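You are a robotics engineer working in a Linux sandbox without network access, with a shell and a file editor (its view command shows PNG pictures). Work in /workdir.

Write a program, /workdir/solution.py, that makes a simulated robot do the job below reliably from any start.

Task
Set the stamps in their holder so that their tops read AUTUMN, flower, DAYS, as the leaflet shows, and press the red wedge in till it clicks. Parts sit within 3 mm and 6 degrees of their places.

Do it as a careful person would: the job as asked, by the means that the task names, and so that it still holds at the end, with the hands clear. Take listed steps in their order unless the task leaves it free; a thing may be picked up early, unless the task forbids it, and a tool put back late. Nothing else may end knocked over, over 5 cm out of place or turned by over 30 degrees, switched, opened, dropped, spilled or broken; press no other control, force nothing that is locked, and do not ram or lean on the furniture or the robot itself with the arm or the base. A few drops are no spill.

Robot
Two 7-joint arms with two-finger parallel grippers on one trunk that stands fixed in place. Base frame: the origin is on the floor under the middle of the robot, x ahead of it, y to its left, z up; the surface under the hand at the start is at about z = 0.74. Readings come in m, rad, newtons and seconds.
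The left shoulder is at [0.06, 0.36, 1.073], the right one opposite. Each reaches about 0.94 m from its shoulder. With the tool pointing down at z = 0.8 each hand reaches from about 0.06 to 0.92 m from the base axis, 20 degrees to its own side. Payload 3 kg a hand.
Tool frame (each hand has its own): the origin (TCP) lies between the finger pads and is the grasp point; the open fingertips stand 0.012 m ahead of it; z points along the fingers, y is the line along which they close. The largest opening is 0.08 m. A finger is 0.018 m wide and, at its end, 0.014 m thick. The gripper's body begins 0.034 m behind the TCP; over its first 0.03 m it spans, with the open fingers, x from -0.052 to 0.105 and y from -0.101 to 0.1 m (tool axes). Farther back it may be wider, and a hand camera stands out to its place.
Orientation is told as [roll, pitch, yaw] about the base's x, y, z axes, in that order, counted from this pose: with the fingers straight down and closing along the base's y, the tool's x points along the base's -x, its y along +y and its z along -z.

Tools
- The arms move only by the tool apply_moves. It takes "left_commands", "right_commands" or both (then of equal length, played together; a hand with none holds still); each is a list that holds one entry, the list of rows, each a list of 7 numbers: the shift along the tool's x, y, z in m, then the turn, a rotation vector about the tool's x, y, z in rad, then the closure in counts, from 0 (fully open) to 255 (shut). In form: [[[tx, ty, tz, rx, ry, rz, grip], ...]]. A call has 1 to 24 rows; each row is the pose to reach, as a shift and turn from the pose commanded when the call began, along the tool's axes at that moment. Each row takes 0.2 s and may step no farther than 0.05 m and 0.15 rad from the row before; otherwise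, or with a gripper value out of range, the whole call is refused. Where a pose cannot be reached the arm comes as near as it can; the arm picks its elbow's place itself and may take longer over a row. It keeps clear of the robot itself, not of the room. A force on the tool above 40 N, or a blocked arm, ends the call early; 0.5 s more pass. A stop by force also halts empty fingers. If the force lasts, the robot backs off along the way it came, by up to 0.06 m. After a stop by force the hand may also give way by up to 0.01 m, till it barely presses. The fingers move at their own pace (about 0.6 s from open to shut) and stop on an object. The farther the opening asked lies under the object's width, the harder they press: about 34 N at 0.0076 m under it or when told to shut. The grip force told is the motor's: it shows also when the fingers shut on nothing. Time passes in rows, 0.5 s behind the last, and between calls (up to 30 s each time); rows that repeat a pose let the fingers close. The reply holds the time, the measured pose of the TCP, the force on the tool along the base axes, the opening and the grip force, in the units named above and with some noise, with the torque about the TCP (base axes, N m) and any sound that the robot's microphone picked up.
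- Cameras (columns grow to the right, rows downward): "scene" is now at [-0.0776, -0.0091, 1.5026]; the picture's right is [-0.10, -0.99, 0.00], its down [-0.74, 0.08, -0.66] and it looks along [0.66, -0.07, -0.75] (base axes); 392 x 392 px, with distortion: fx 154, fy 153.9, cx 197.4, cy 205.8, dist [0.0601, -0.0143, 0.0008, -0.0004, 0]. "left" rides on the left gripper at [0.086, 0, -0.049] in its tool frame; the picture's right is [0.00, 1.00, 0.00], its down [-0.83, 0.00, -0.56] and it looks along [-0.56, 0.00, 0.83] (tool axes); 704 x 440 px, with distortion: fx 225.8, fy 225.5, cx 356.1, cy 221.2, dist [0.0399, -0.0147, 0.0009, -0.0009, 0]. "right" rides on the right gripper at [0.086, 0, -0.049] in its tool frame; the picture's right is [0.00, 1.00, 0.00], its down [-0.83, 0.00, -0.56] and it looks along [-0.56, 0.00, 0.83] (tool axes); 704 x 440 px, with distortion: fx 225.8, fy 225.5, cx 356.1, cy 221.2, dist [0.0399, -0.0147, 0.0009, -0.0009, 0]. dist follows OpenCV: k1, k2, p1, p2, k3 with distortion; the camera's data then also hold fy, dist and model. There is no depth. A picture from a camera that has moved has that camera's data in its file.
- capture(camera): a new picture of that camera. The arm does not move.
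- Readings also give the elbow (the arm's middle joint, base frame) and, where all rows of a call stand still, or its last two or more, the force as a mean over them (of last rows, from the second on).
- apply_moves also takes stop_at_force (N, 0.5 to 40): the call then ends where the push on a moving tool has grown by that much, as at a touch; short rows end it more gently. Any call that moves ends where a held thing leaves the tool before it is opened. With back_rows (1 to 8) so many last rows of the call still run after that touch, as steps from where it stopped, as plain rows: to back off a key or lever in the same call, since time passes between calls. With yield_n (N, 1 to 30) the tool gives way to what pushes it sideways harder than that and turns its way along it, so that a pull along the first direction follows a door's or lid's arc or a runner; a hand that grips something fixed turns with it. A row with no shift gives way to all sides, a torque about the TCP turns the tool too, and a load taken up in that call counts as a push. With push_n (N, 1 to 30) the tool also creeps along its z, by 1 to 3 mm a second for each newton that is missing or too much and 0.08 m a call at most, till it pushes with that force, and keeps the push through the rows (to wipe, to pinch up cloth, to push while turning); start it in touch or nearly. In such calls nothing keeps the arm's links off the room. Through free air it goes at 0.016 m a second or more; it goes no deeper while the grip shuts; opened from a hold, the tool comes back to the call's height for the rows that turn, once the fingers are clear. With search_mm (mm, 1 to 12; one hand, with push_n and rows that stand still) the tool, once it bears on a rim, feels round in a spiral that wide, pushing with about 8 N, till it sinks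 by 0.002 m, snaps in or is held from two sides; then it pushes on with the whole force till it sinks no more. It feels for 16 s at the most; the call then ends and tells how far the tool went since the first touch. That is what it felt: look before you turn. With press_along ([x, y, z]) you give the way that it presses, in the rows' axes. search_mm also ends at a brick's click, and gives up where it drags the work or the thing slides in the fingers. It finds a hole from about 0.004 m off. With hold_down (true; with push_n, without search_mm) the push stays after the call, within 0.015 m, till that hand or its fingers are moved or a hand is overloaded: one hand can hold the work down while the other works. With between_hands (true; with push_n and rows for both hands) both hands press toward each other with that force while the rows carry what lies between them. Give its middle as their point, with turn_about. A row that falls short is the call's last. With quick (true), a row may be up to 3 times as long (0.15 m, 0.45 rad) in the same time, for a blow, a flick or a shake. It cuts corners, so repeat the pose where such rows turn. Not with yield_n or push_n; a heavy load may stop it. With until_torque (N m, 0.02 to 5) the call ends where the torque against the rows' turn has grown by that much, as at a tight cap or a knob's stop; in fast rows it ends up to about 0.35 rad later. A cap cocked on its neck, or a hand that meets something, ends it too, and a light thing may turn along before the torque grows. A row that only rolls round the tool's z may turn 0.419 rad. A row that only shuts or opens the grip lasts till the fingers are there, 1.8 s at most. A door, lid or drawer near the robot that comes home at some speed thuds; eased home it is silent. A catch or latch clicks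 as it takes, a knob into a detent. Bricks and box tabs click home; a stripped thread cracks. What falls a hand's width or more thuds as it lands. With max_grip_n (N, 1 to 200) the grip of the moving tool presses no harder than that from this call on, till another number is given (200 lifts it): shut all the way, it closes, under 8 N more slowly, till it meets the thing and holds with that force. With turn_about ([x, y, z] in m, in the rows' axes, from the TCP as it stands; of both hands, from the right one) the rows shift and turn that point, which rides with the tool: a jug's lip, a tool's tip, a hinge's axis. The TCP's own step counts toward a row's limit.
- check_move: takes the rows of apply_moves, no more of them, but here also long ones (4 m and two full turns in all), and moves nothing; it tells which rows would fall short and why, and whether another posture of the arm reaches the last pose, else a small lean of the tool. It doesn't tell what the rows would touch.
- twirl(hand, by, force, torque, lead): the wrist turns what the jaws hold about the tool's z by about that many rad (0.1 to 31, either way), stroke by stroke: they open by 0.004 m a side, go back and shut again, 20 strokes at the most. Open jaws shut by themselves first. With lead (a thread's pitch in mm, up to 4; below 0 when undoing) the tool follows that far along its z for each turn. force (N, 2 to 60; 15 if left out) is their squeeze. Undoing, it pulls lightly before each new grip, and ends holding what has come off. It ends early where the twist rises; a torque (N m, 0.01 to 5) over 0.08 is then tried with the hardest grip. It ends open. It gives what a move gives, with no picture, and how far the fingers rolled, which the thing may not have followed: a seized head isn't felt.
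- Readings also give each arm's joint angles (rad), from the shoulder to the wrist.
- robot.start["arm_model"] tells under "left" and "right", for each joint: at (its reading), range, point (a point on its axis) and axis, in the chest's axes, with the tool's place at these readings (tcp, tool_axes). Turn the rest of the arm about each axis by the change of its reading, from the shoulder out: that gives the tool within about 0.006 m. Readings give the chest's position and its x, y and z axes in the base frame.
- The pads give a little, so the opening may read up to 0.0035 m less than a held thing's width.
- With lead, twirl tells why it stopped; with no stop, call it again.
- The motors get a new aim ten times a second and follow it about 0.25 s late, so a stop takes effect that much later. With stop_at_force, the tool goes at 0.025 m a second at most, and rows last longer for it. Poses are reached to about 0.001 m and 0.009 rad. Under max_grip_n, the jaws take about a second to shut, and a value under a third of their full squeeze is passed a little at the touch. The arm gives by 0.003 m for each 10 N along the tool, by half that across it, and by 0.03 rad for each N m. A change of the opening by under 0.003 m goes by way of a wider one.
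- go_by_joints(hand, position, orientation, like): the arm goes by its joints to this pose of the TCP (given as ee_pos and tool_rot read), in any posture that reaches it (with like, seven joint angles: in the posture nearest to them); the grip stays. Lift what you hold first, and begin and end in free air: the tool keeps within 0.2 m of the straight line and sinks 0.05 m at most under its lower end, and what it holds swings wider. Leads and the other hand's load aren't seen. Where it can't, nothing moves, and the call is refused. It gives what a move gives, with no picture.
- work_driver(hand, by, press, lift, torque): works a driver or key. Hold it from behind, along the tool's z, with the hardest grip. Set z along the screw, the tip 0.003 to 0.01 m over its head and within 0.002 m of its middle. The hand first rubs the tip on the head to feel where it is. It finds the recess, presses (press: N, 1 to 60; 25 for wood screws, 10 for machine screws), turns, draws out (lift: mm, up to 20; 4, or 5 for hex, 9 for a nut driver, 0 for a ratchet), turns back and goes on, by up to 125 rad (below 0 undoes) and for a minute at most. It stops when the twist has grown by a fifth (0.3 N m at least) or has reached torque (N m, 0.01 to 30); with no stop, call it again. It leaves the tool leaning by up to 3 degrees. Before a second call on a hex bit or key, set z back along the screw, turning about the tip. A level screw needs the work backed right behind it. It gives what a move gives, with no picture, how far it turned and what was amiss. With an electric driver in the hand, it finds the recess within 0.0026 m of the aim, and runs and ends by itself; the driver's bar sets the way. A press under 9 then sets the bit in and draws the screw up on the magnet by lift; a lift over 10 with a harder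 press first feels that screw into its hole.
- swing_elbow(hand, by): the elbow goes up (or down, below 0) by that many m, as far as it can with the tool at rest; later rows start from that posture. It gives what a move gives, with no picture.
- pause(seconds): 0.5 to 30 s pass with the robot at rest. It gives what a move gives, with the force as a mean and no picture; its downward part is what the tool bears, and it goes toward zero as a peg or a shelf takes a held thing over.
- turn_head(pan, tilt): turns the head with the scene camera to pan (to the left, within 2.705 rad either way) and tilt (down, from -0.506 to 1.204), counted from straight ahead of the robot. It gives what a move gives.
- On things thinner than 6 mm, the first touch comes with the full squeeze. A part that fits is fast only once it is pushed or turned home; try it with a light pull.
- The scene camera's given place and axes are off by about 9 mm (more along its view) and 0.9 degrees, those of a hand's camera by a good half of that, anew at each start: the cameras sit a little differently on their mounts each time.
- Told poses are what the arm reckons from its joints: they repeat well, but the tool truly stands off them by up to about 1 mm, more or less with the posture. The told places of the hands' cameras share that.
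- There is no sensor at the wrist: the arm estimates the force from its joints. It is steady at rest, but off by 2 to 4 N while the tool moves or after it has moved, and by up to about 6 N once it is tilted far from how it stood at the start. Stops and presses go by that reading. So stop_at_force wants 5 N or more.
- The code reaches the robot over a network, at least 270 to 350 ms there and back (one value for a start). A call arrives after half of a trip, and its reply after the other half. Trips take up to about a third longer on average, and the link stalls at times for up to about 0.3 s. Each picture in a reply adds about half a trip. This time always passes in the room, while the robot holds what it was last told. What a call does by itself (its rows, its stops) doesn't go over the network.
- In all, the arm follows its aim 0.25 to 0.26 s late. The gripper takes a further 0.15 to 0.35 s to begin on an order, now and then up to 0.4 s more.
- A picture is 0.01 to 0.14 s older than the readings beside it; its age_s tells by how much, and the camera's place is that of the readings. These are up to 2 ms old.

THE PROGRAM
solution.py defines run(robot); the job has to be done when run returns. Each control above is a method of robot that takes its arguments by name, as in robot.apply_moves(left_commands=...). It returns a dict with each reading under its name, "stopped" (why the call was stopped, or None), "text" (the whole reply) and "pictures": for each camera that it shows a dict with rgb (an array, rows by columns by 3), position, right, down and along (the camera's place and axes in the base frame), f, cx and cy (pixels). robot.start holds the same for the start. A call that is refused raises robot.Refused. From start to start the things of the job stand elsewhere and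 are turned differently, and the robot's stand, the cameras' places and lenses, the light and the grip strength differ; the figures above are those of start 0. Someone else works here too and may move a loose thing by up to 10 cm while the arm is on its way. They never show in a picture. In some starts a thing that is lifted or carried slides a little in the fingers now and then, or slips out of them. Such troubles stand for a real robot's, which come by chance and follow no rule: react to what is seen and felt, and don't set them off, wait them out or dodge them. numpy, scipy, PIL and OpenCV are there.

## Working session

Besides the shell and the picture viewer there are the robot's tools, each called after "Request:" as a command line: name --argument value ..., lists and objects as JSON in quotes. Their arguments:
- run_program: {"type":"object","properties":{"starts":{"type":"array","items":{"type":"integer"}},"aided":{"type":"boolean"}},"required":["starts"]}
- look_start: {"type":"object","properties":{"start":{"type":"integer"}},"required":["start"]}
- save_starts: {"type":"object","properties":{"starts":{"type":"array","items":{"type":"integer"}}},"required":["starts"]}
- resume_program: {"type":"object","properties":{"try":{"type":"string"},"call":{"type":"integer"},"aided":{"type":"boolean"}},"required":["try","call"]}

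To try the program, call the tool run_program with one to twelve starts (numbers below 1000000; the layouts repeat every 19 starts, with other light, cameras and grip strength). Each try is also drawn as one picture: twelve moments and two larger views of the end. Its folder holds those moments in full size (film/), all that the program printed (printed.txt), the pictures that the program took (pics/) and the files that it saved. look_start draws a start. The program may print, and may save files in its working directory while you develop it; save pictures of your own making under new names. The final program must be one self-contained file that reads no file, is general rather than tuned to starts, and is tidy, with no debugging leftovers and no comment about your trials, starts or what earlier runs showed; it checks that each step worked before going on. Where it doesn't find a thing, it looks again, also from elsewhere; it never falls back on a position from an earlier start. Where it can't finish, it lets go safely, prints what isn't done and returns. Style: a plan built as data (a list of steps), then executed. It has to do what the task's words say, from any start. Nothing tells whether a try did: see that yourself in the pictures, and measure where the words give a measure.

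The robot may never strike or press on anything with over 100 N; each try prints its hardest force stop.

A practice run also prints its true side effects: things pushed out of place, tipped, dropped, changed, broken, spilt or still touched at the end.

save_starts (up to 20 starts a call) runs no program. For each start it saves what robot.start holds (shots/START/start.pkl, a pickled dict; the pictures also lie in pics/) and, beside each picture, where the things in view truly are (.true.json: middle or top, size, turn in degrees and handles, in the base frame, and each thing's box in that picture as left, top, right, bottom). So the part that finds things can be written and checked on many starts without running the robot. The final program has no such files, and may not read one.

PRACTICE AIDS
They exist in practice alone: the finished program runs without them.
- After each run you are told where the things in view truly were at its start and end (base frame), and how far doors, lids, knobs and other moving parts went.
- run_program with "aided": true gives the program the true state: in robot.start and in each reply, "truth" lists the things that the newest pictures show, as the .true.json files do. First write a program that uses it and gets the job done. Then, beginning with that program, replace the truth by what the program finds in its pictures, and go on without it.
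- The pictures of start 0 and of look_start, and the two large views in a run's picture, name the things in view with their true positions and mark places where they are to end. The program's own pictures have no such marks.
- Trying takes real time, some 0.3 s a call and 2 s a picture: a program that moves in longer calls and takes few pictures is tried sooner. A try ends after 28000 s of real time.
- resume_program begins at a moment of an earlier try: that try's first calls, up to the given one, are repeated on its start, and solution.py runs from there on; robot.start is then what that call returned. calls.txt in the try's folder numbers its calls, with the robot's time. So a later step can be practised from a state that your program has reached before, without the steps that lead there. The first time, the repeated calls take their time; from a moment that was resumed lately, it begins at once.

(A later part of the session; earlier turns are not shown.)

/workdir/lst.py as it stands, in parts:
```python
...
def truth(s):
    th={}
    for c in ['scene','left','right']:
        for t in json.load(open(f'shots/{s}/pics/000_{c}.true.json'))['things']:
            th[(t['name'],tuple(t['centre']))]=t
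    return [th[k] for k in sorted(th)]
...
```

View /workdir/v/m1.png

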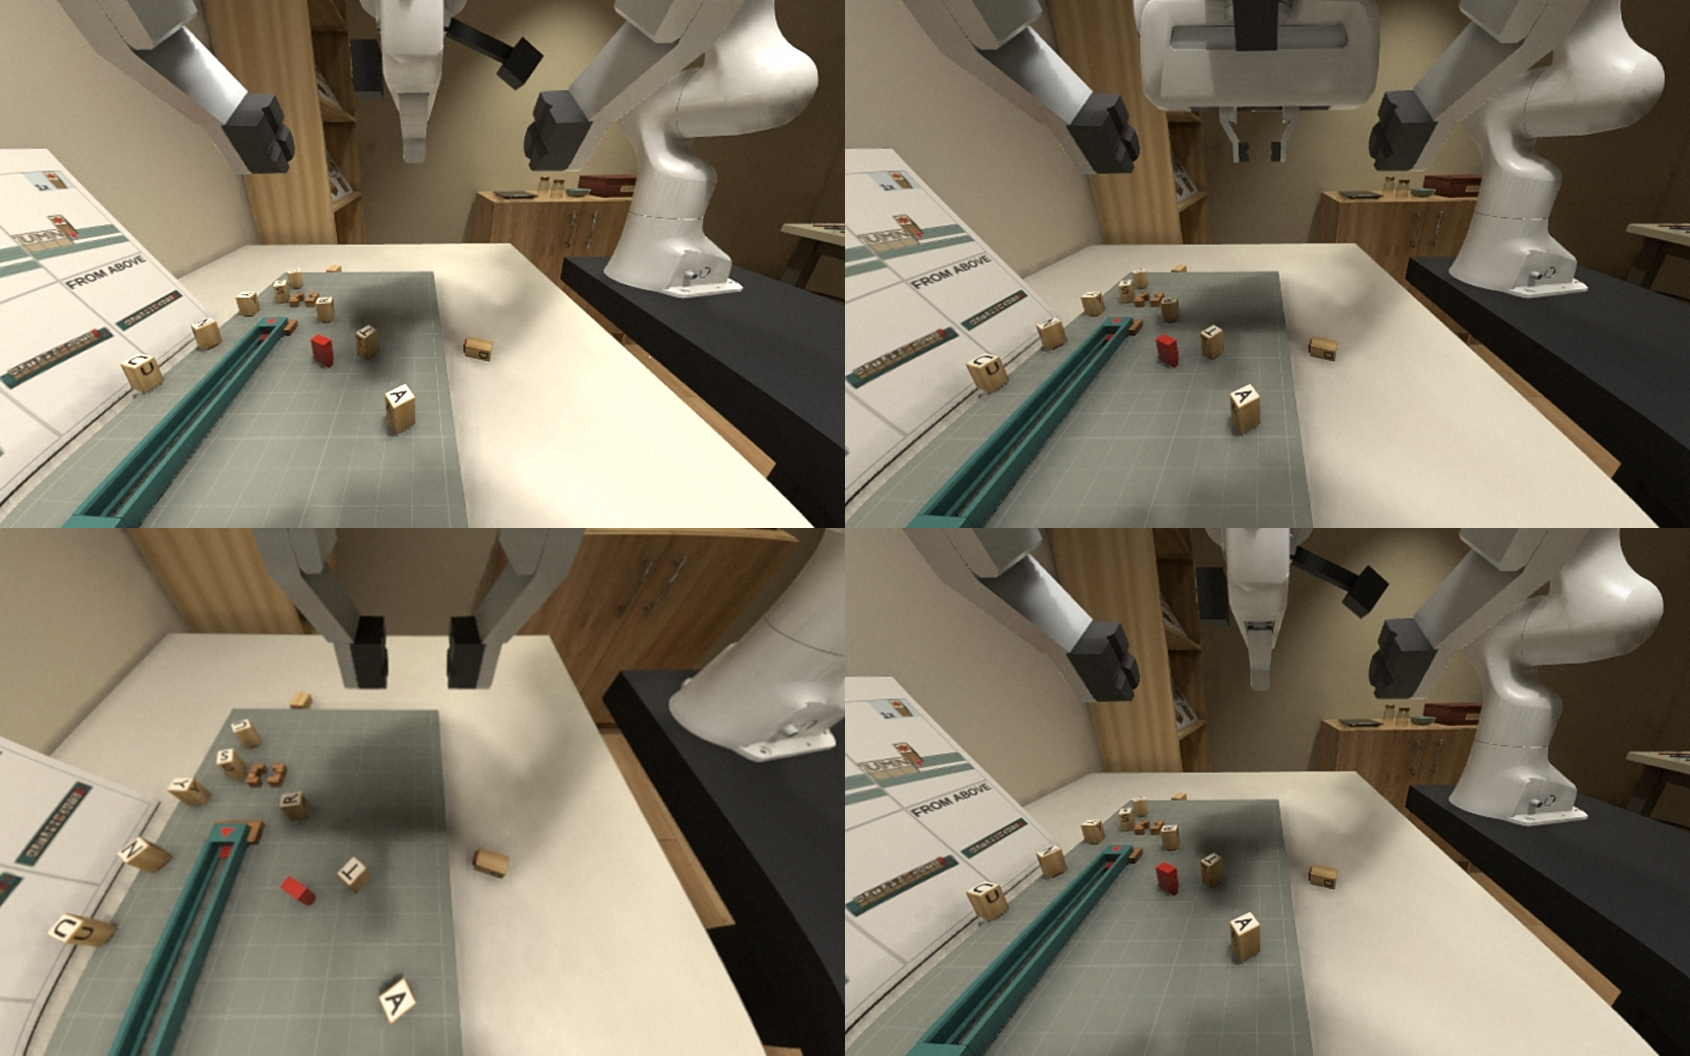

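View /workdir/v/m2.png

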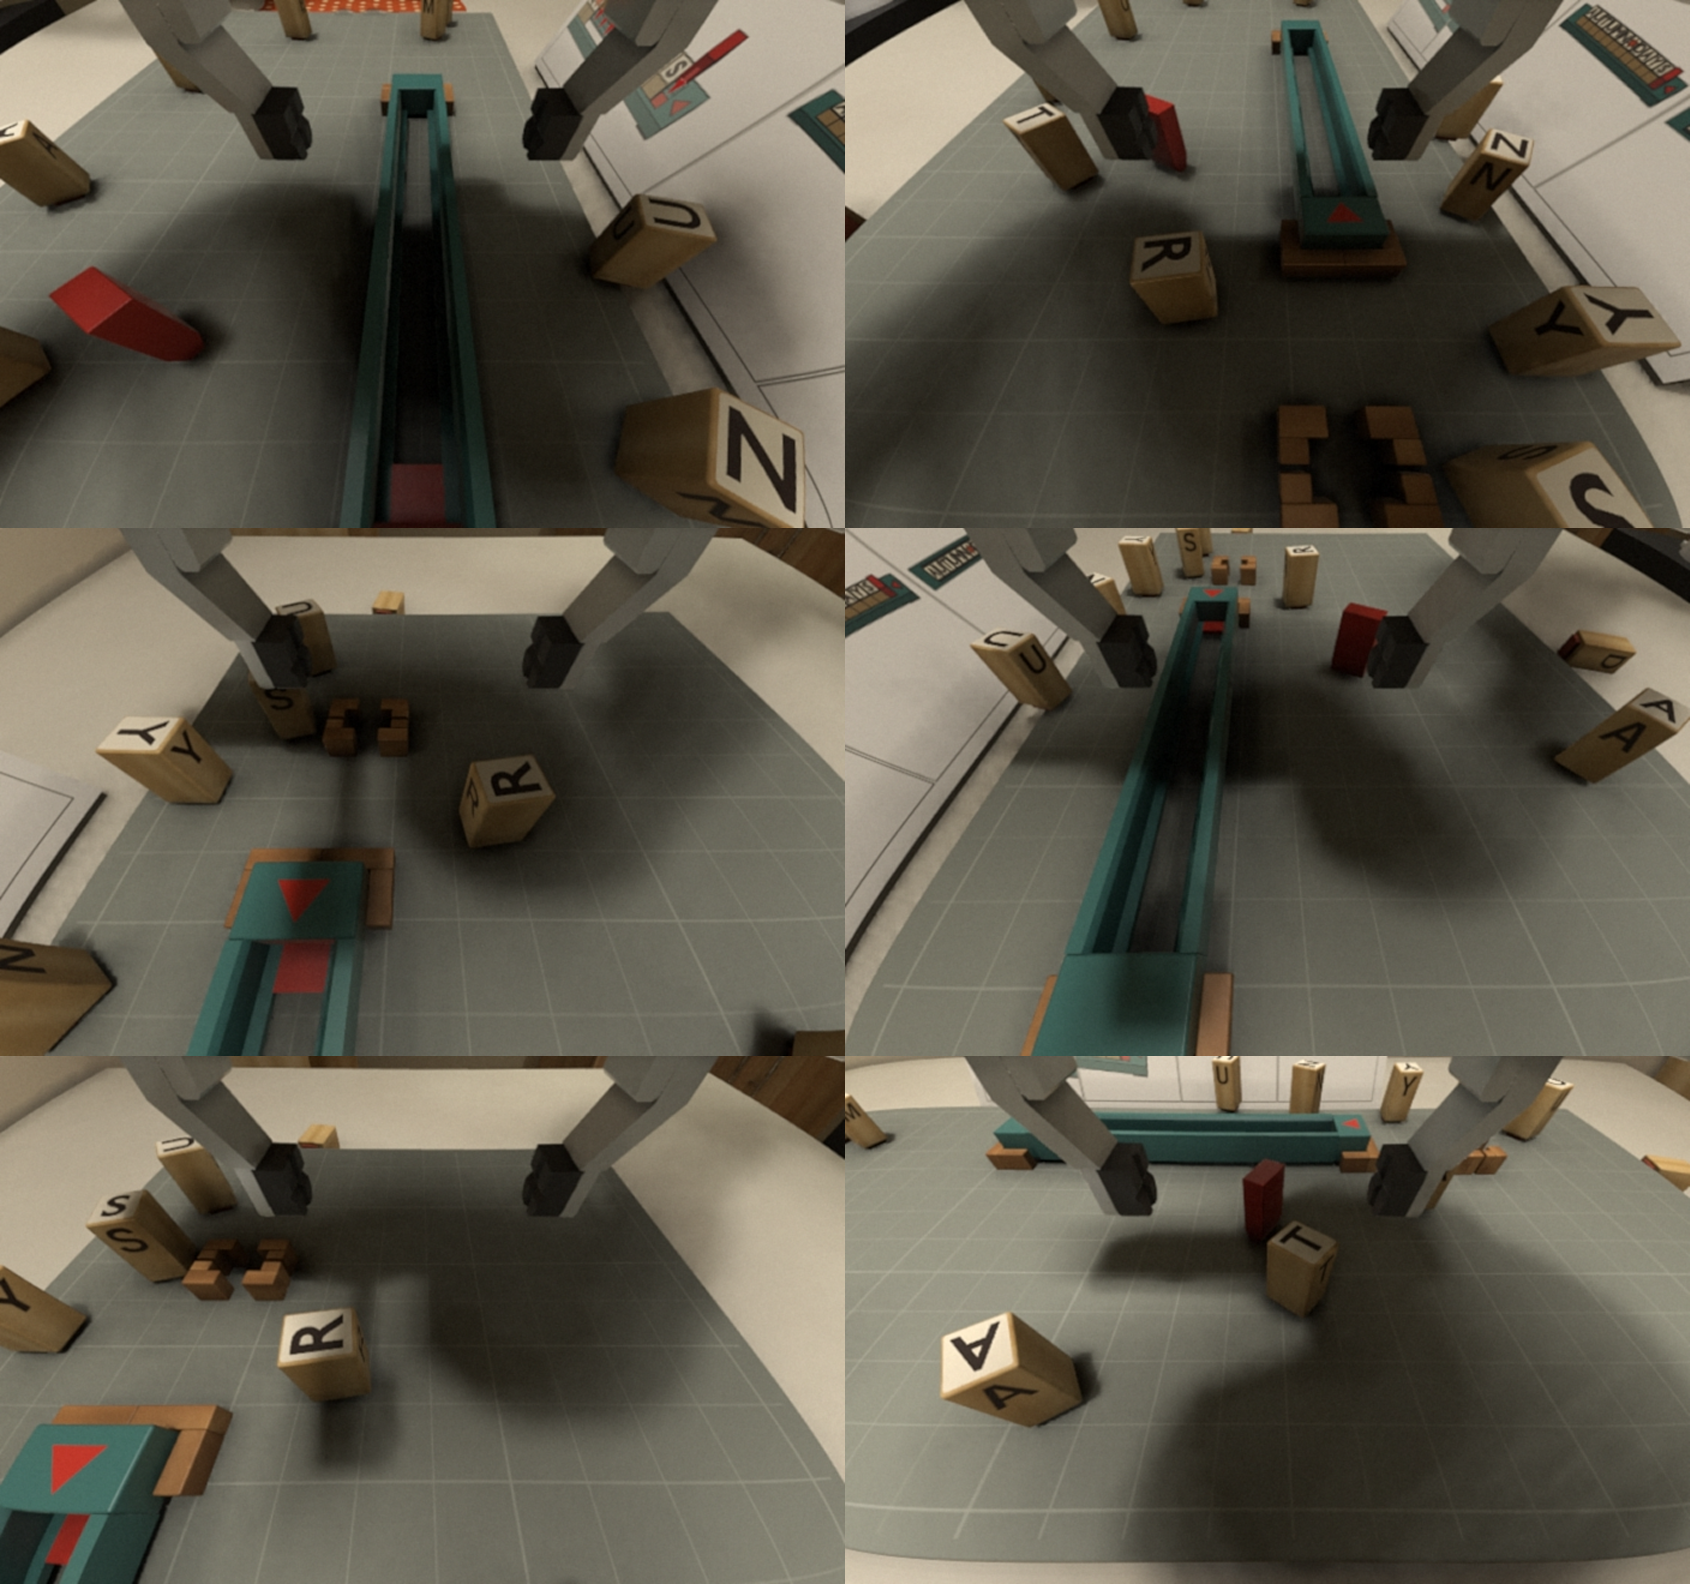

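```bash
cd /workdir; python3 - <<'E'
import pickle,numpy as np
d=pickle.load(open(f'runs/004_start0/h1.pkl','rb'))
print([k for k in d]); print(d['text'])
print({k:v for k,v in d['pictures']['right'].items() if k!='rgb'})
for s in range(19):
    d=pickle.load(open(f'shots/{s}/start.pkl','rb'))
    print(s,[(p['f'],p['fy'],p['cx'],p['cy'],list(map(float,p['dist'][:2]))) for c,p in d['pictures'].items() if c!='scene'], d['left_ee_pos'],d['right_ee_pos'])
E
```

```text
['stopped', 'text', 'taken', 'truth', 'pictures']
taken
{'position': array([ 0.7559, -0.1057,  0.8645]), 'right': array([-1.e+00, -1.e-03,  4.e-04]), 'down': array([-6.000e-04,  8.266e-01,  5.627e-01]), 'along': array([-0.0009,  0.5627, -0.8266]), 'f': 225.8, 'cx': 356.1, 'cy': 221.2, 'fy': 225.5, 'dist': array([ 0.0399, -0.0147,  0.0009, -0.0009,  0.    ]), 'model': 'radial', 'age_s': 0.039}
0 [(225.8, 225.5, 356.1, 221.2, [0.0399, -0.0147]), (225.8, 225.5, 356.1, 221.2, [0.0399, -0.0147])] [0.6281, 0.2559, 1.0999] [0.626, -0.1576, 1.0386]
1 [(225.8, 225.5, 356.1, 221.2, [0.0399, -0.0147]), (225.8, 225.5, 356.1, 221.2, [0.0399, -0.0147])] [0.553, 0.1423, 1.0219] [0.4432, -0.2622, 1.0869]
2 [(225.8, 225.5, 356.1, 221.2, [0.0399, -0.0147]), (225.8, 225.5, 356.1, 221.2, [0.0399, -0.0147])] [0.4781, 0.3091, 1.0777] [0.5644, -0.2352, 1.0217]
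3 [(225.8, 225.5, 356.1, 221.2, [0.0399, -0.0147]), (225.8, 225.5, 356.1, 221.2, [0.0399, -0.0147])] [0.5361, 0.2746, 1.0029] [0.636, -0.2051, 1.0964]
4 [(225.8, 225.5, 356.1, 221.2, [0.0399, -0.0147]), (225.8, 225.5, 356.1, 221.2, [0.0399, -0.0147])] [0.5673, 0.2047, 1.0881] [0.4841, -0.1767, 1.0715]
5 [(225.8, 225.5, 356.1, 221.2, [0.0399, -0.0147]), (225.8, 225.5, 356.1, 221.2, [0.0399, -0.0147])] [0.5801, 0.1208, 1.107] [0.5835, -0.3144, 1.0357]
6 [(225.8, 225.5, 356.1, 221.2, [0.0399, -0.0147]), (225.8, 225.5, 356.1, 221.2, [0.0399, -0.0147])] [0.5266, 0.2842, 1.0497] [0.631, -0.2557, 1.0193]
7 [(225.8, 225.5, 356.1, 221.2, [0.0399, -0.0147]), (225.8, 225.5, 356.1, 221.2, [0.0399, -0.0147])] [0.5284, 0.411, 1.0417] [0.5448, -0.1237, 1.1102]
8 [(225.8, 225.5, 356.1, 221.2, [0.0399, -0.0147]), (225.8, 225.5, 356.1, 221.2, [0.0399, -0.0147])] [0.5833, 0.182, 1.008] [0.5655, -0.3244, 1.1008]
9 [(225.8, 225.5, 356.1, 221.2, [0.0399, -0.0147]), (225.8, 225.5, 356.1, 221.2, [0.0399, -0.0147])] [0.5865, 0.2126, 1.1009] [0.5528, -0.3721, 1.094]
10 [(225.8, 225.5, 356.1, 221.2, [0.0399, -0.0147]), (225.8, 225.5, 356.1, 221.2, [0.0399, -0.0147])] [0.5153, 0.3238, 1.0763] [0.5398, -0.1773, 1.0355]
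11 [(225.8, 225.5, 356.1, 221.2, [0.0399, -0.0147]), (225.8, 225.5, 356.1, 221.2, [0.0399, -0.0147])] [0.5129, 0.3063, 1.0888] [0.5821, -0.1232, 1.0498]
12 [(225.8, 225.5, 356.1, 221.2, [0.0399, -0.0147]), (225.8, 225.5, 356.1, 221.2, [0.0399, -0.0147])] [0.4428, 0.2941, 1.1012] [0.5168, -0.1759, 1.0428]
13 [(225.8, 225.5, 356.1, 221.2, [0.0399, -0.0147]), (225.8, 225.5, 356.1, 221.2, [0.0399, -0.0147])] [0.557, 0.2925, 1.0715] [0.6229, -0.29, 1.0966]
14 [(225.8, 225.5, 356.1, 221.2, [0.0399, -0.0147]), (225.8, 225.5, 356.1, 221.2, [0.0399, -0.0147])] [0.4004, 0.3576, 1.0316] [0.4829, -0.0453, 1.0332]
15 [(225.8, 225.5, 356.1, 221.2, [0.0399, -0.0147]), (225.8, 225.5, 356.1, 221.2, [0.0399, -0.0147])] [0.6014, 0.3553, 1.0354] [0.5708, -0.2409, 1.1056]
16 [(225.8, 225.5, 356.1, 221.2, [0.0399, -0.0147]), (225.8, 225.5, 356.1, 221.2, [0.0399, -0.0147])] [0.5421, 0.3552, 1.0834] [0.5998, -0.1648, 1.0389]
17 [(225.8, 225.5, 356.1, 221.2, [0.0399, -0.0147]), (225.8, 225.5, 356.1, 221.2, [0.0399, -0.0147])] [0.5999, 0.1584, 1.0078] [0.5824, -0.355, 1.0013]
18 [(225.8, 225.5, 356.1, 221.2, [0.0399, -0.0147]), (225.8, 225.5, 356.1, 221.2, [0.0399, -0.0147])] [0.5418, 0.302, 1.0657] [0.5364, -0.1517, 1.0443]
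```

```bash
cd /workdir; cat > dev/vis0.py <<'E'
import numpy as np, cv2, pickle, glob, json
from scipy.spatial.transform import Rotation as Rot
class View:
    def __init__(s,p):
        s.rgb=p['rgb']; s.pos=np.array(p['position']); 
        M=np.column_stack([p['right'],p['down'],p['along']]); u,_,vt=np.linalg.svd(M); s.R=u@vt
        s.K=np.array([p['f'],p['fy'],p['cx'],p['cy']]); s.d=np.array(p['dist']); s.cal=np.zeros(12)
        s.f=s.rgb.astype(np.float32)
    def pose(s,cal=None):
        c=s.cal if cal is None else cal
        return s.pos+s.R@c[:3], s.R@Rot.from_rotvec(c[3:6]).as_matrix()
    def project(s,P,cal=None):
        c=s.cal if cal is None else cal
        t,R=s.pose(c); q=(np.asarray(P)-t)@R
        z=np.maximum(q[...,2],1e-4); x=q[...,0]/z; y=q[...,1]/z; r2=np.minimum(x*x+y*y,4.0)
        k1,k2,p1,p2,k3=s.d; k1=k1+c[9]; k2=k2+c[10]
        g=1+k1*r2+k2*r2*r2
        xd=x*g+2*p1*x*y+p2*(r2+2*x*x); yd=y*g+p1*(r2+2*y*y)+2*p2*x*y
        return np.stack([s.K[0]*(1+c[6])*xd+s.K[2]+c[7],s.K[1]*(1+c[6]+c[11])*yd+s.K[3]+c[8]],-1)
    def sample(s,P,cal=None,img=None):
        uv=s.project(P,cal).astype(np.float32)
        return cv2.remap(s.f if img is None else img,uv[...,0],uv[...,1],cv2.INTER_CUBIC)
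def load(f):
    d=pickle.load(open(f,'rb')); c=list(d['pictures'])[0]
    v=View(d['pictures'][c]); v.cam=c; v.truth=d.get('truth'); v.name=f; return v
def grid(c,yaw,w,h,res,z=None):
    u=(np.arange(int(round(w/res)))+.5)*res-w/2; v=h/2-(np.arange(int(round(h/res)))+.5)*res
    U,V=np.meshgrid(u,v); a=np.array([np.cos(yaw),np.sin(yaw),0]); b=np.array([-np.sin(yaw),np.cos(yaw),0])
    return np.array(c)+U[...,None]*a+V[...,None]*b
E
cat > dev/t1.py <<'E'
from vis0 import *
import sys; sys.path.insert(0,'.'); from lst import truth
vs=[load(f) for f in sorted(glob.glob('runs/003_start0/a[2-8].pkl')+glob.glob('runs/004_start0/h*.pkl')+['runs/004_start0/g3.pkl'])]
T=[t for t in truth(0) if 'letter' in t['name'] and t['tilt']==0]+[dict(name='letter o',centre=[.58,.13,.776],yaw=-104)]
rows=[]
for t in T:
    c=np.array(t['centre'])+[0,0,.018]
    rows.append(np.hstack([v.sample(grid(c,np.radians(t['yaw']),.04,.04,.0004)) for v in vs]))
cv2.imwrite('v/m1.png',np.vstack(rows)[:,:,::-1].clip(0,255).astype(np.uint8))
E
PYTHONPATH=dev python3 dev/t1.py
```

```text
Traceback (most recent call last):
  File "/workdir/dev/t1.py", line 1, in <module>
    from vis0 import *
  File "/workdir/dev/vis0.py", line 1, in <module>
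    import numpy as np, cv2, pickle, glob, json
ModuleNotFoundError: No module named 'cv2'
```

View /workdir/v/m1.png

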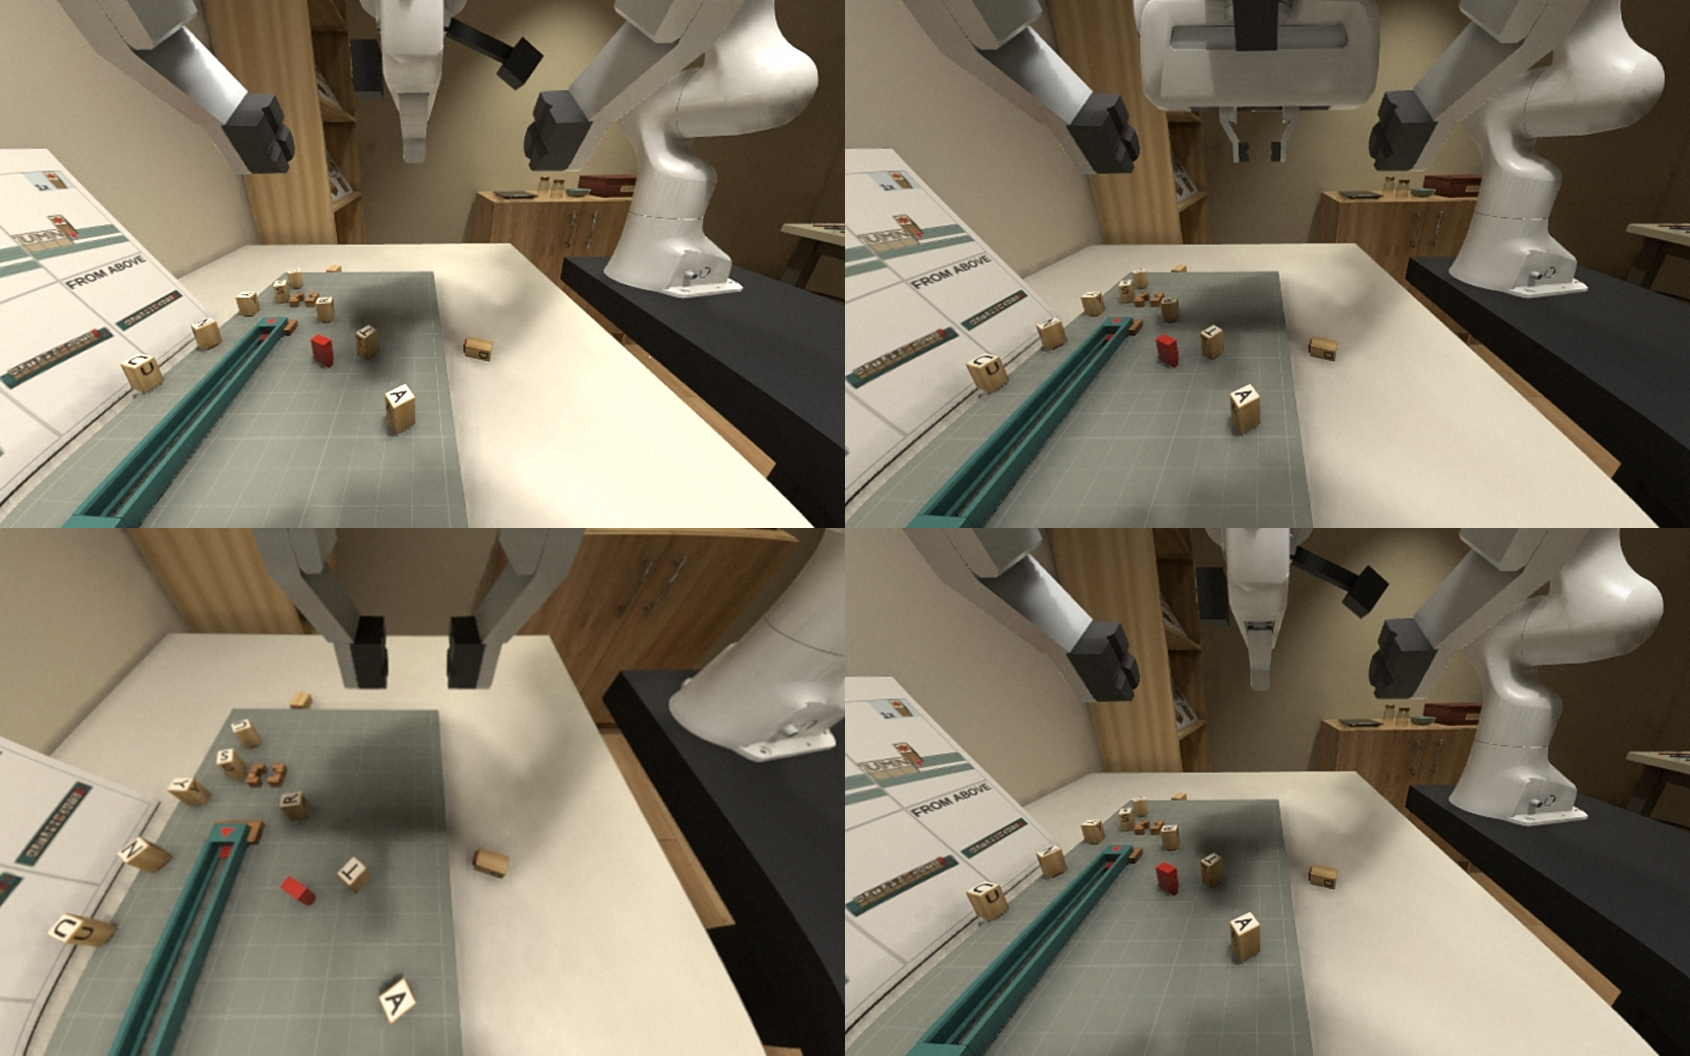

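```bash
cd /workdir; python3 dev/t1.py
```

```text
(no output)
```

View /workdir/v/m1.png

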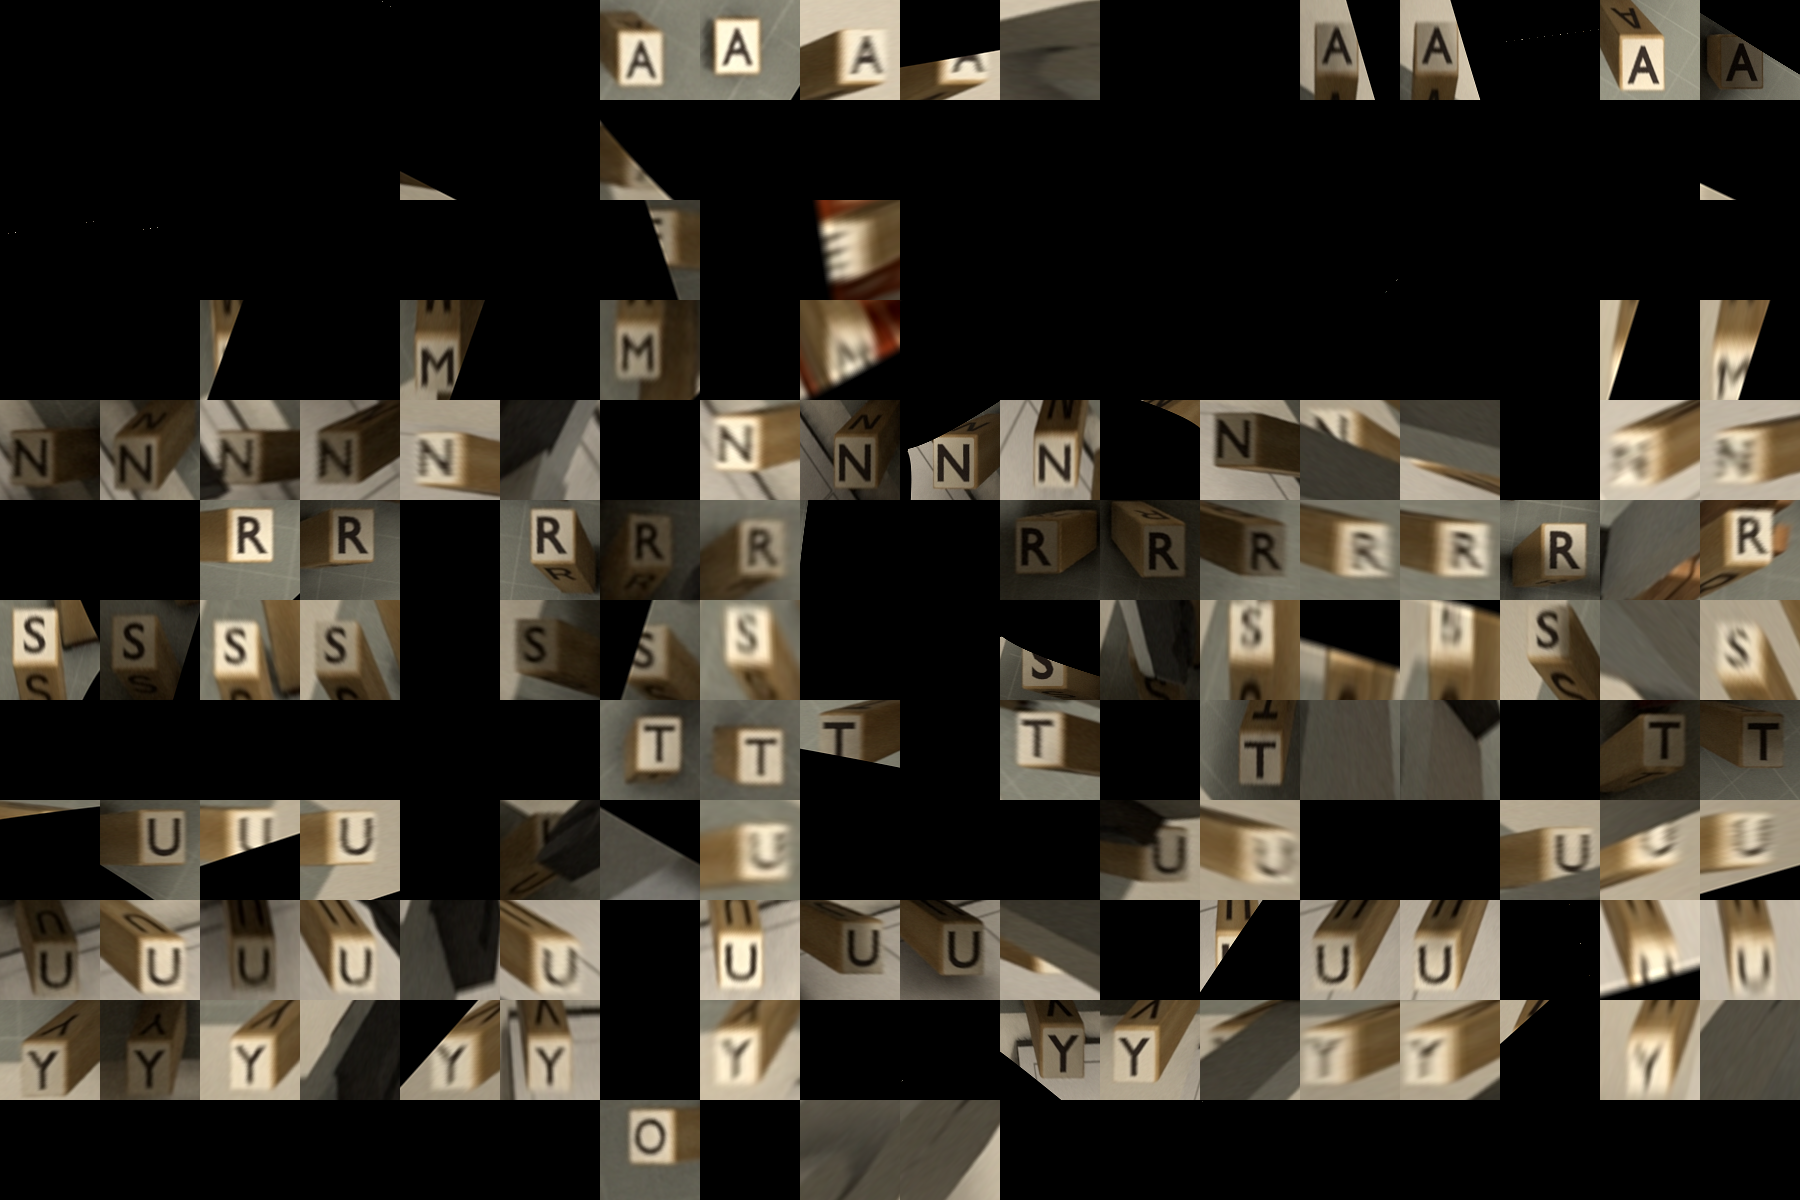

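```bash
cd /workdir; cat > dev/t2.py <<'E'
from vis0 import *
from PIL import Image,ImageDraw,ImageFont
import sys; sys.path.insert(0,'.'); from lst import truth
def glyph(ch,size=20,sw=0.4,res=0.1):
    W,Hh=int(18/res),int(22/res)
    im=Image.new('L',(W,Hh),255); d=ImageDraw.Draw(im); f=ImageFont.load_default(size/res)
    b=d.textbbox((0,0),ch,font=f)
    d.text((W/2-(b[0]+b[2])/2,Hh/2-(b[1]+b[3])/2),ch,font=f,fill=0,stroke_width=sw/res,stroke_fill=0)
    return np.array(im)
vs={k:load(f'runs/004_start0/{k}.pkl') for k in['h0','h1','h2','h7','h8','h3']}
vs.update({k:load(f'runs/003_start0/{k}.pkl') for k in['a2','a3','a5','a6','a7','a8']})
sel=[('A','h8',[.565,.006],122),('N','h1',[.826,-.112],147),('R','h7',[.69,-.17],-81),('S','a2',[.785,-.232],-163),('U','h1',[.844,-.043],74),('Y','h3',[.818,-.19],89),('M','a6',[.771,.242],151),('T','h8',[.612,-.09],-39)]
top=np.hstack([vs[v].sample(grid([*c,.794],np.radians(y),.036,.04,.00016))[:,:,::-1] for ch,v,c,y in sel])
bot=np.hstack([cv2.copyMakeBorder(glyph(ch,res=.16),56,57,56,57,cv2.BORDER_CONSTANT,value=128) for ch,v,c,y in sel])
cv2.imwrite('v/m1.png',np.vstack([top,np.dstack([bot]*3)]).clip(0,255).astype(np.uint8))
E
python3 dev/t2.py
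```

```text
(no output)
```

View /workdir/v/m1.png

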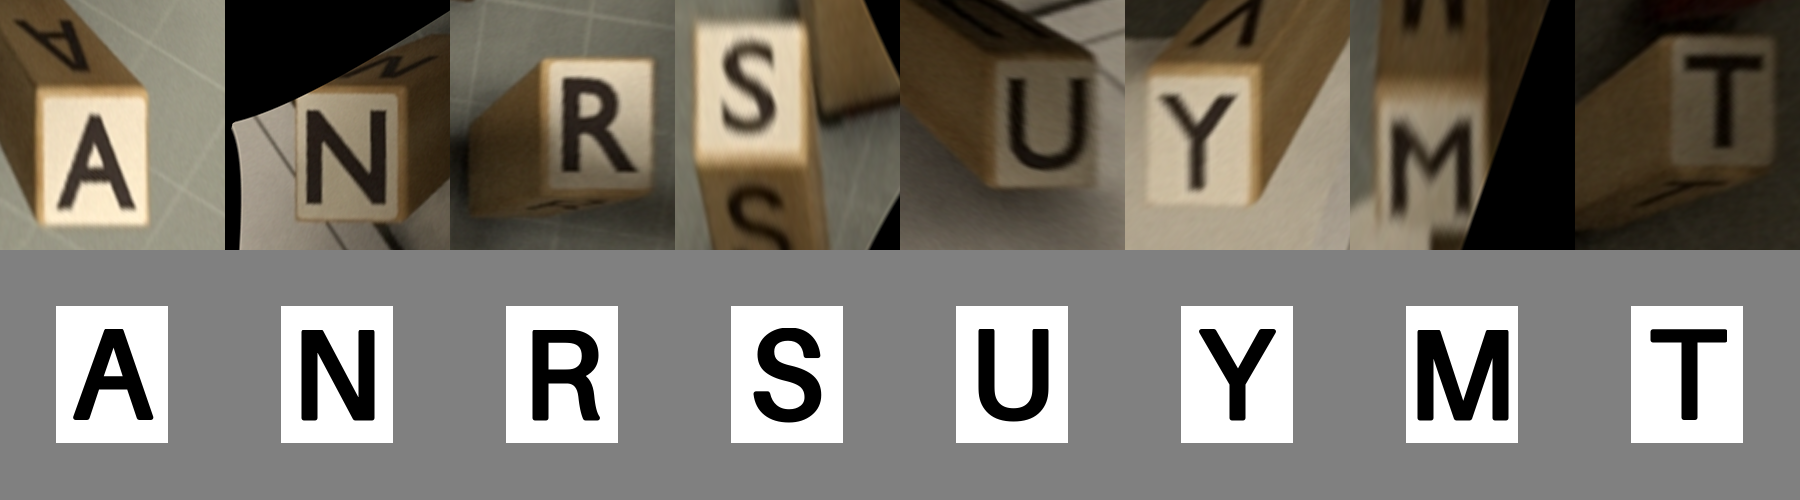

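```bash
cd /workdir; cat > dev/t3.py <<'E'
from vis0 import *
v=load('runs/004_start0/g1.pkl')
# plane y=-0.10 through the right TCP (0.55,-0.1,1.0); 0.25 mm/px
res=.00025
X,Z=np.meshgrid(np.arange(.64,.42,-res),np.arange(1.13,.98,-res))
im=v.sample(np.stack([X,np.full_like(X,-.1),Z],-1))[:,:,::-1].clip(0,255)
im=(255*(im/255)**.6).astype(np.uint8).copy()
for x in np.arange(-.08,.125,.01):
    c=int((.64-(.55-x))/res); cv2.line(im,(c,0),(c,im.shape[0]),(0,255,255),1); cv2.putText(im,str(round(x*1000)),(c+2,12),0,.4,(0,0,255))
for z in np.arange(-.01,.13,.01):
    r=int((1.13-(1+z))/res); cv2.line(im,(0,r),(im.shape[1],r),(0,255,255),1); cv2.putText(im,str(round(z*1000)),(2,r-2),0,.4,(0,0,255))
cv2.imwrite('v/m1.png',im)
print(v.pos)
# start pictures rectified on the table, centred on the board
import sys; sys.path.insert(0,'.'); from lst import truth
out=[]
for s in [0,2,3,5,7,9,14,17]:
    e=[t for t in truth(s) if t['name']=='letter e stamp'][0]['centre']; b=np.array([e[0]+.045,e[1]-.26])
    d=pickle.load(open(f'shots/{s}/start.pkl','rb')); w=View(d['pictures']['scene'])
    out.append(cv2.resize(d['pictures']['scene']['rgb'][100:280,70:320,::-1],None,fx=1.9,fy=1.9,interpolation=cv2.INTER_CUBIC))
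cv2.imwrite('v/m2.png',np.vstack([np.hstack(out[:4]),np.hstack(out[4:])]))
E
python3 dev/t3.py
```

```text
[0.5497 0.1966 0.9922]
```

View /workdir/v/m1.png

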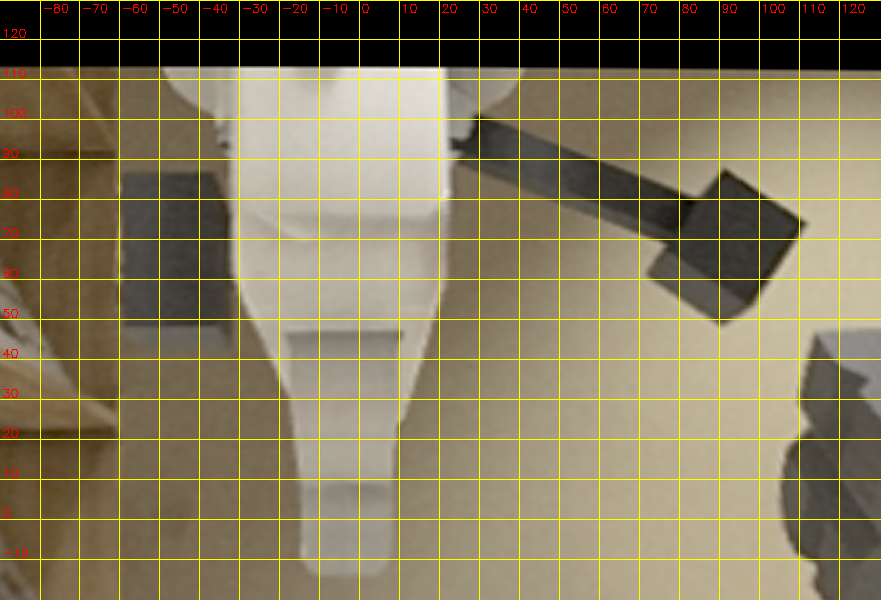

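View /workdir/v/m2.png

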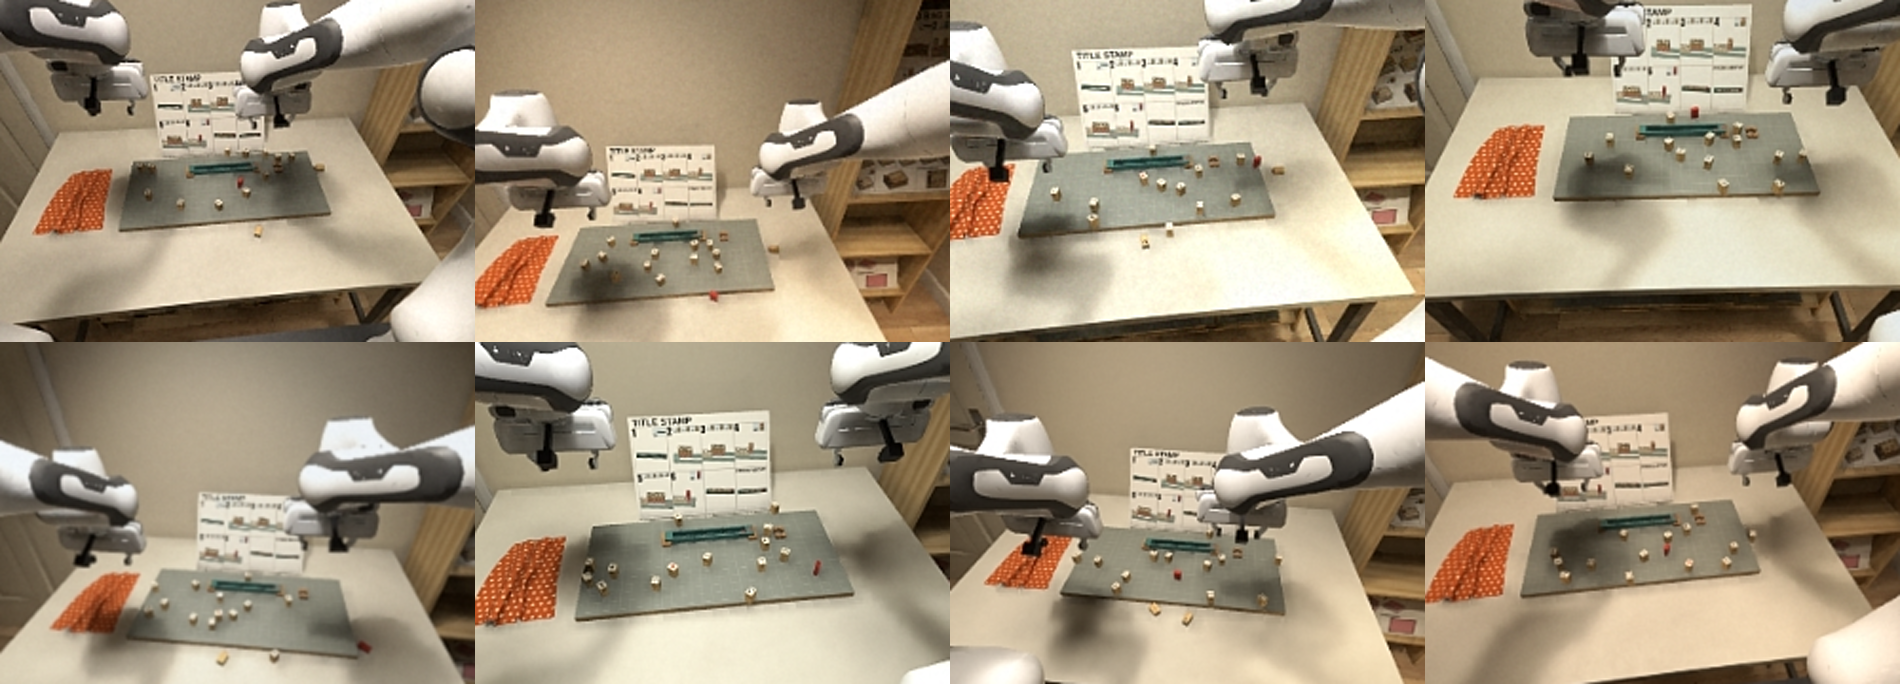

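```bash
cd /workdir; cat > dev/base2.py <<'E'
import numpy as np, cv2, pickle, time
from scipy.spatial.transform import Rotation as Rot
R0=np.diag([-1.,1,-1])
LOG=open('log.txt','w')
def log(*a):
    LOG.write(' '.join(str(np.round(x,4).tolist()) if isinstance(x,(np.ndarray,float)) else str(x) for x in a)+'\n'); LOG.flush()
def rpy2R(r): return Rot.from_euler('xyz',r).as_matrix()@R0
def ori(yaw,tilt): return rpy2R([0,tilt,yaw])
class Arm:
    def __init__(s,robot,name):
        s.r=robot; s.name=name; s.side=1 if name=='left' else -1; s.grip=0; s.yaw=0; s.tilt=0; s.read(robot.start)
    def read(s,r):
        n=s.name; s.last=r; s.p=np.array(r[n+'_ee_pos']); s.R=rpy2R(r[n+'_tool_rot']); s.f=np.array(r[n+'_ft_force']); s.w=r[n+'_width']; s.q=np.array(r[n+'_joint angles'])
    def rows(s,poses,**kw):
        rows=[[*map(float,s.R.T@(p-s.p)),*map(float,Rot.from_matrix(s.R.T@R).as_rotvec()),s.grip] for p,R in poses]
        s.read(s.r.apply_moves(**{s.name+'_commands':[rows]},**kw))
        extra={k:v for k,v in s.last.items() if not k.startswith(('left_','right_','chest','head','truth','text','pictures','clock')) and 'joints allow' not in k and v}
        log(' ',s.name,'p',s.p,'rpy',s.last[s.name+'_tool_rot'],'f',s.f,'w',s.w,'q',s.q,extra)
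        return s.last
    def go(s,p,yaw=None,tilt=None,step=.045,**kw):
        p=np.array(p,float); yaw=s.yaw if yaw is None else yaw; tilt=s.tilt if tilt is None else tilt
        n=max(1,int(np.ceil(max(np.linalg.norm(p-s.p)/step,np.hypot(yaw-s.yaw,tilt-s.tilt)/.13))))
        P=[(s.p+(p-s.p)*k/n,ori(s.yaw+(yaw-s.yaw)*k/n,s.tilt+(tilt-s.tilt)*k/n)) for k in range(1,n+1)]
        for i in range(0,n,20): s.rows(P[i:i+20],**kw)
        s.yaw,s.tilt=yaw,tilt
        return s.last
    def fine(s,p):
        for _ in range(2):
            if np.linalg.norm(s.p-p)<.0003: break
            s.go(p)
    def shift(s,d,step=.045,**kw):
        d=np.array(d,float); n=max(1,int(np.ceil(np.linalg.norm(d)/step)))
        return s.rows([(s.p+d*k/n,s.R) for k in range(1,n+1)],**kw)
    def jaw(s,w,**kw):
        s.grip=int(round(255*(1-w/.08))); return s.rows([(s.p,s.R)],**kw)
    def snap(s,name,cam=None):
        r=s.r.capture(camera=cam or s.name); r['arm']=(s.p,s.R,s.w); pickle.dump(r,open(name+'.pkl','wb')); return r
    def wrap(s,yaw,p):
        az=np.arctan2(p[1]-s.side*.36,p[0]-.06); mid=az-s.side*.785
        return (yaw-mid+np.pi)%(2*np.pi)-np.pi+mid
def tru(r,name): return [t for t in r['truth'] if t['name']==name]
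E
cat dev/base2.py > solution.py; cat >> solution.py <<'E'
def run(robot):
    t0=time.time()
    L,Rr=Arm(robot,'left'),Arm(robot,'right')
    T=robot.start['truth']
    hx,hy=.755,-.02
    parts={'A':[(.557,.215,126),(.814,-.061,-74)],'U':[(.533,-.252,26),(.653,-.248,28)],'T':[(.794,-.299,117)],'M':[(.644,-.031,-147)],'N':[(.696,-.078,-42)],'*':[(.676,-.357,115)],'D':[(.671,.064,-177)],'Y':[(.555,-.081,-9)],'S':[(.823,.007,144)],'W':[(.586,.012,68)]}
    L.go([.4,.42,1.0]); Rr.go([.4,-.42,1.0])
    offs=[0,.001,-.001,.002,-.002,.003,0,0,0,0,0,0]
    for k,ch in enumerate('AUTUMN*DAYSW'):
        if ch=='S': ch='O'; parts['O']=[(.58,.13,-104)]
        if ch=='A' and k: parts['A']=[(.69,-.17,-81)]
        x,y,psi=parts[ch].pop(0); psi=np.radians(psi)
        a=L if k==0 else Rr
        log('==',k,ch,a.name,time.time()-t0)
        fin=-a.side*np.pi/2
        yaw=a.wrap(psi+(np.pi if fin>0 else 0),(x,y))
        ex=np.array([np.cos(psi),np.sin(psi),0])
        off=.002 if ch!='W' else .005
        g=np.array([x,y,.7945])+off*ex
        a.grip=120
        a.go([*g[:2],.86],yaw); a.snap(f'{k}_a'); a.go(g+[0,0,.02]); a.fine(g+[0,0,.02]); a.snap(f'{k}_b')
        a.go(g,stop_at_force=8); a.jaw(0); a.shift([0,0,.045]); 
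        ys=hy+.1055-.009-.018*k if ch!='W' else hy+.1055-.198-.006
        gap=.004 if ch!='W' else 0.0005
        t=np.array([hx+offs[k],ys-off-gap,.84])
        a.go(t,fin); t[2]=.821 if ch!='W' else .835; a.go(t); a.fine(t); a.snap(f'{k}_c')
        if ch!='W':
            a.shift([0,0,-.03],step=.004,stop_at_force=10); a.shift([0,0,0]); a.shift([0,0,.001])
            a.shift([0,.010,0],step=.001,stop_at_force=7); a.shift([0,0,0])
            r=a.snap(f'{k}_d')
            a.jaw(.034); a.shift([0,0,.035]); r=a.snap(f'{k}_e')
            log([(t['name'],t['centre'],t['yaw'],t['tilt']) for t in r['truth'] if abs(t['centre'][0]-hx)<.01])
        else:
            for i in range(45):
                a.shift([0,0,-.001 if i else -.016]); 
                if abs(a.f[2])>35 or a.last['stopped'] or a.p[2]<.7915: break
            r=a.snap(f'{k}_d')
            a.jaw(.034); a.shift([0,0,.035]); r=a.snap(f'{k}_e')
            log([(t['name'],t['centre'],t['yaw'],t['tilt']) for t in r['truth'] if abs(t['centre'][0]-hx)<.01])
        a.shift([0,0,.03])
        if a is L: L.go([.4,.42,1.0],0)
    Rr.go([.74,-.02,.87],0); Rr.snap('end')
    log('time',time.time()-t0)
E
```

```text
(no output)
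```

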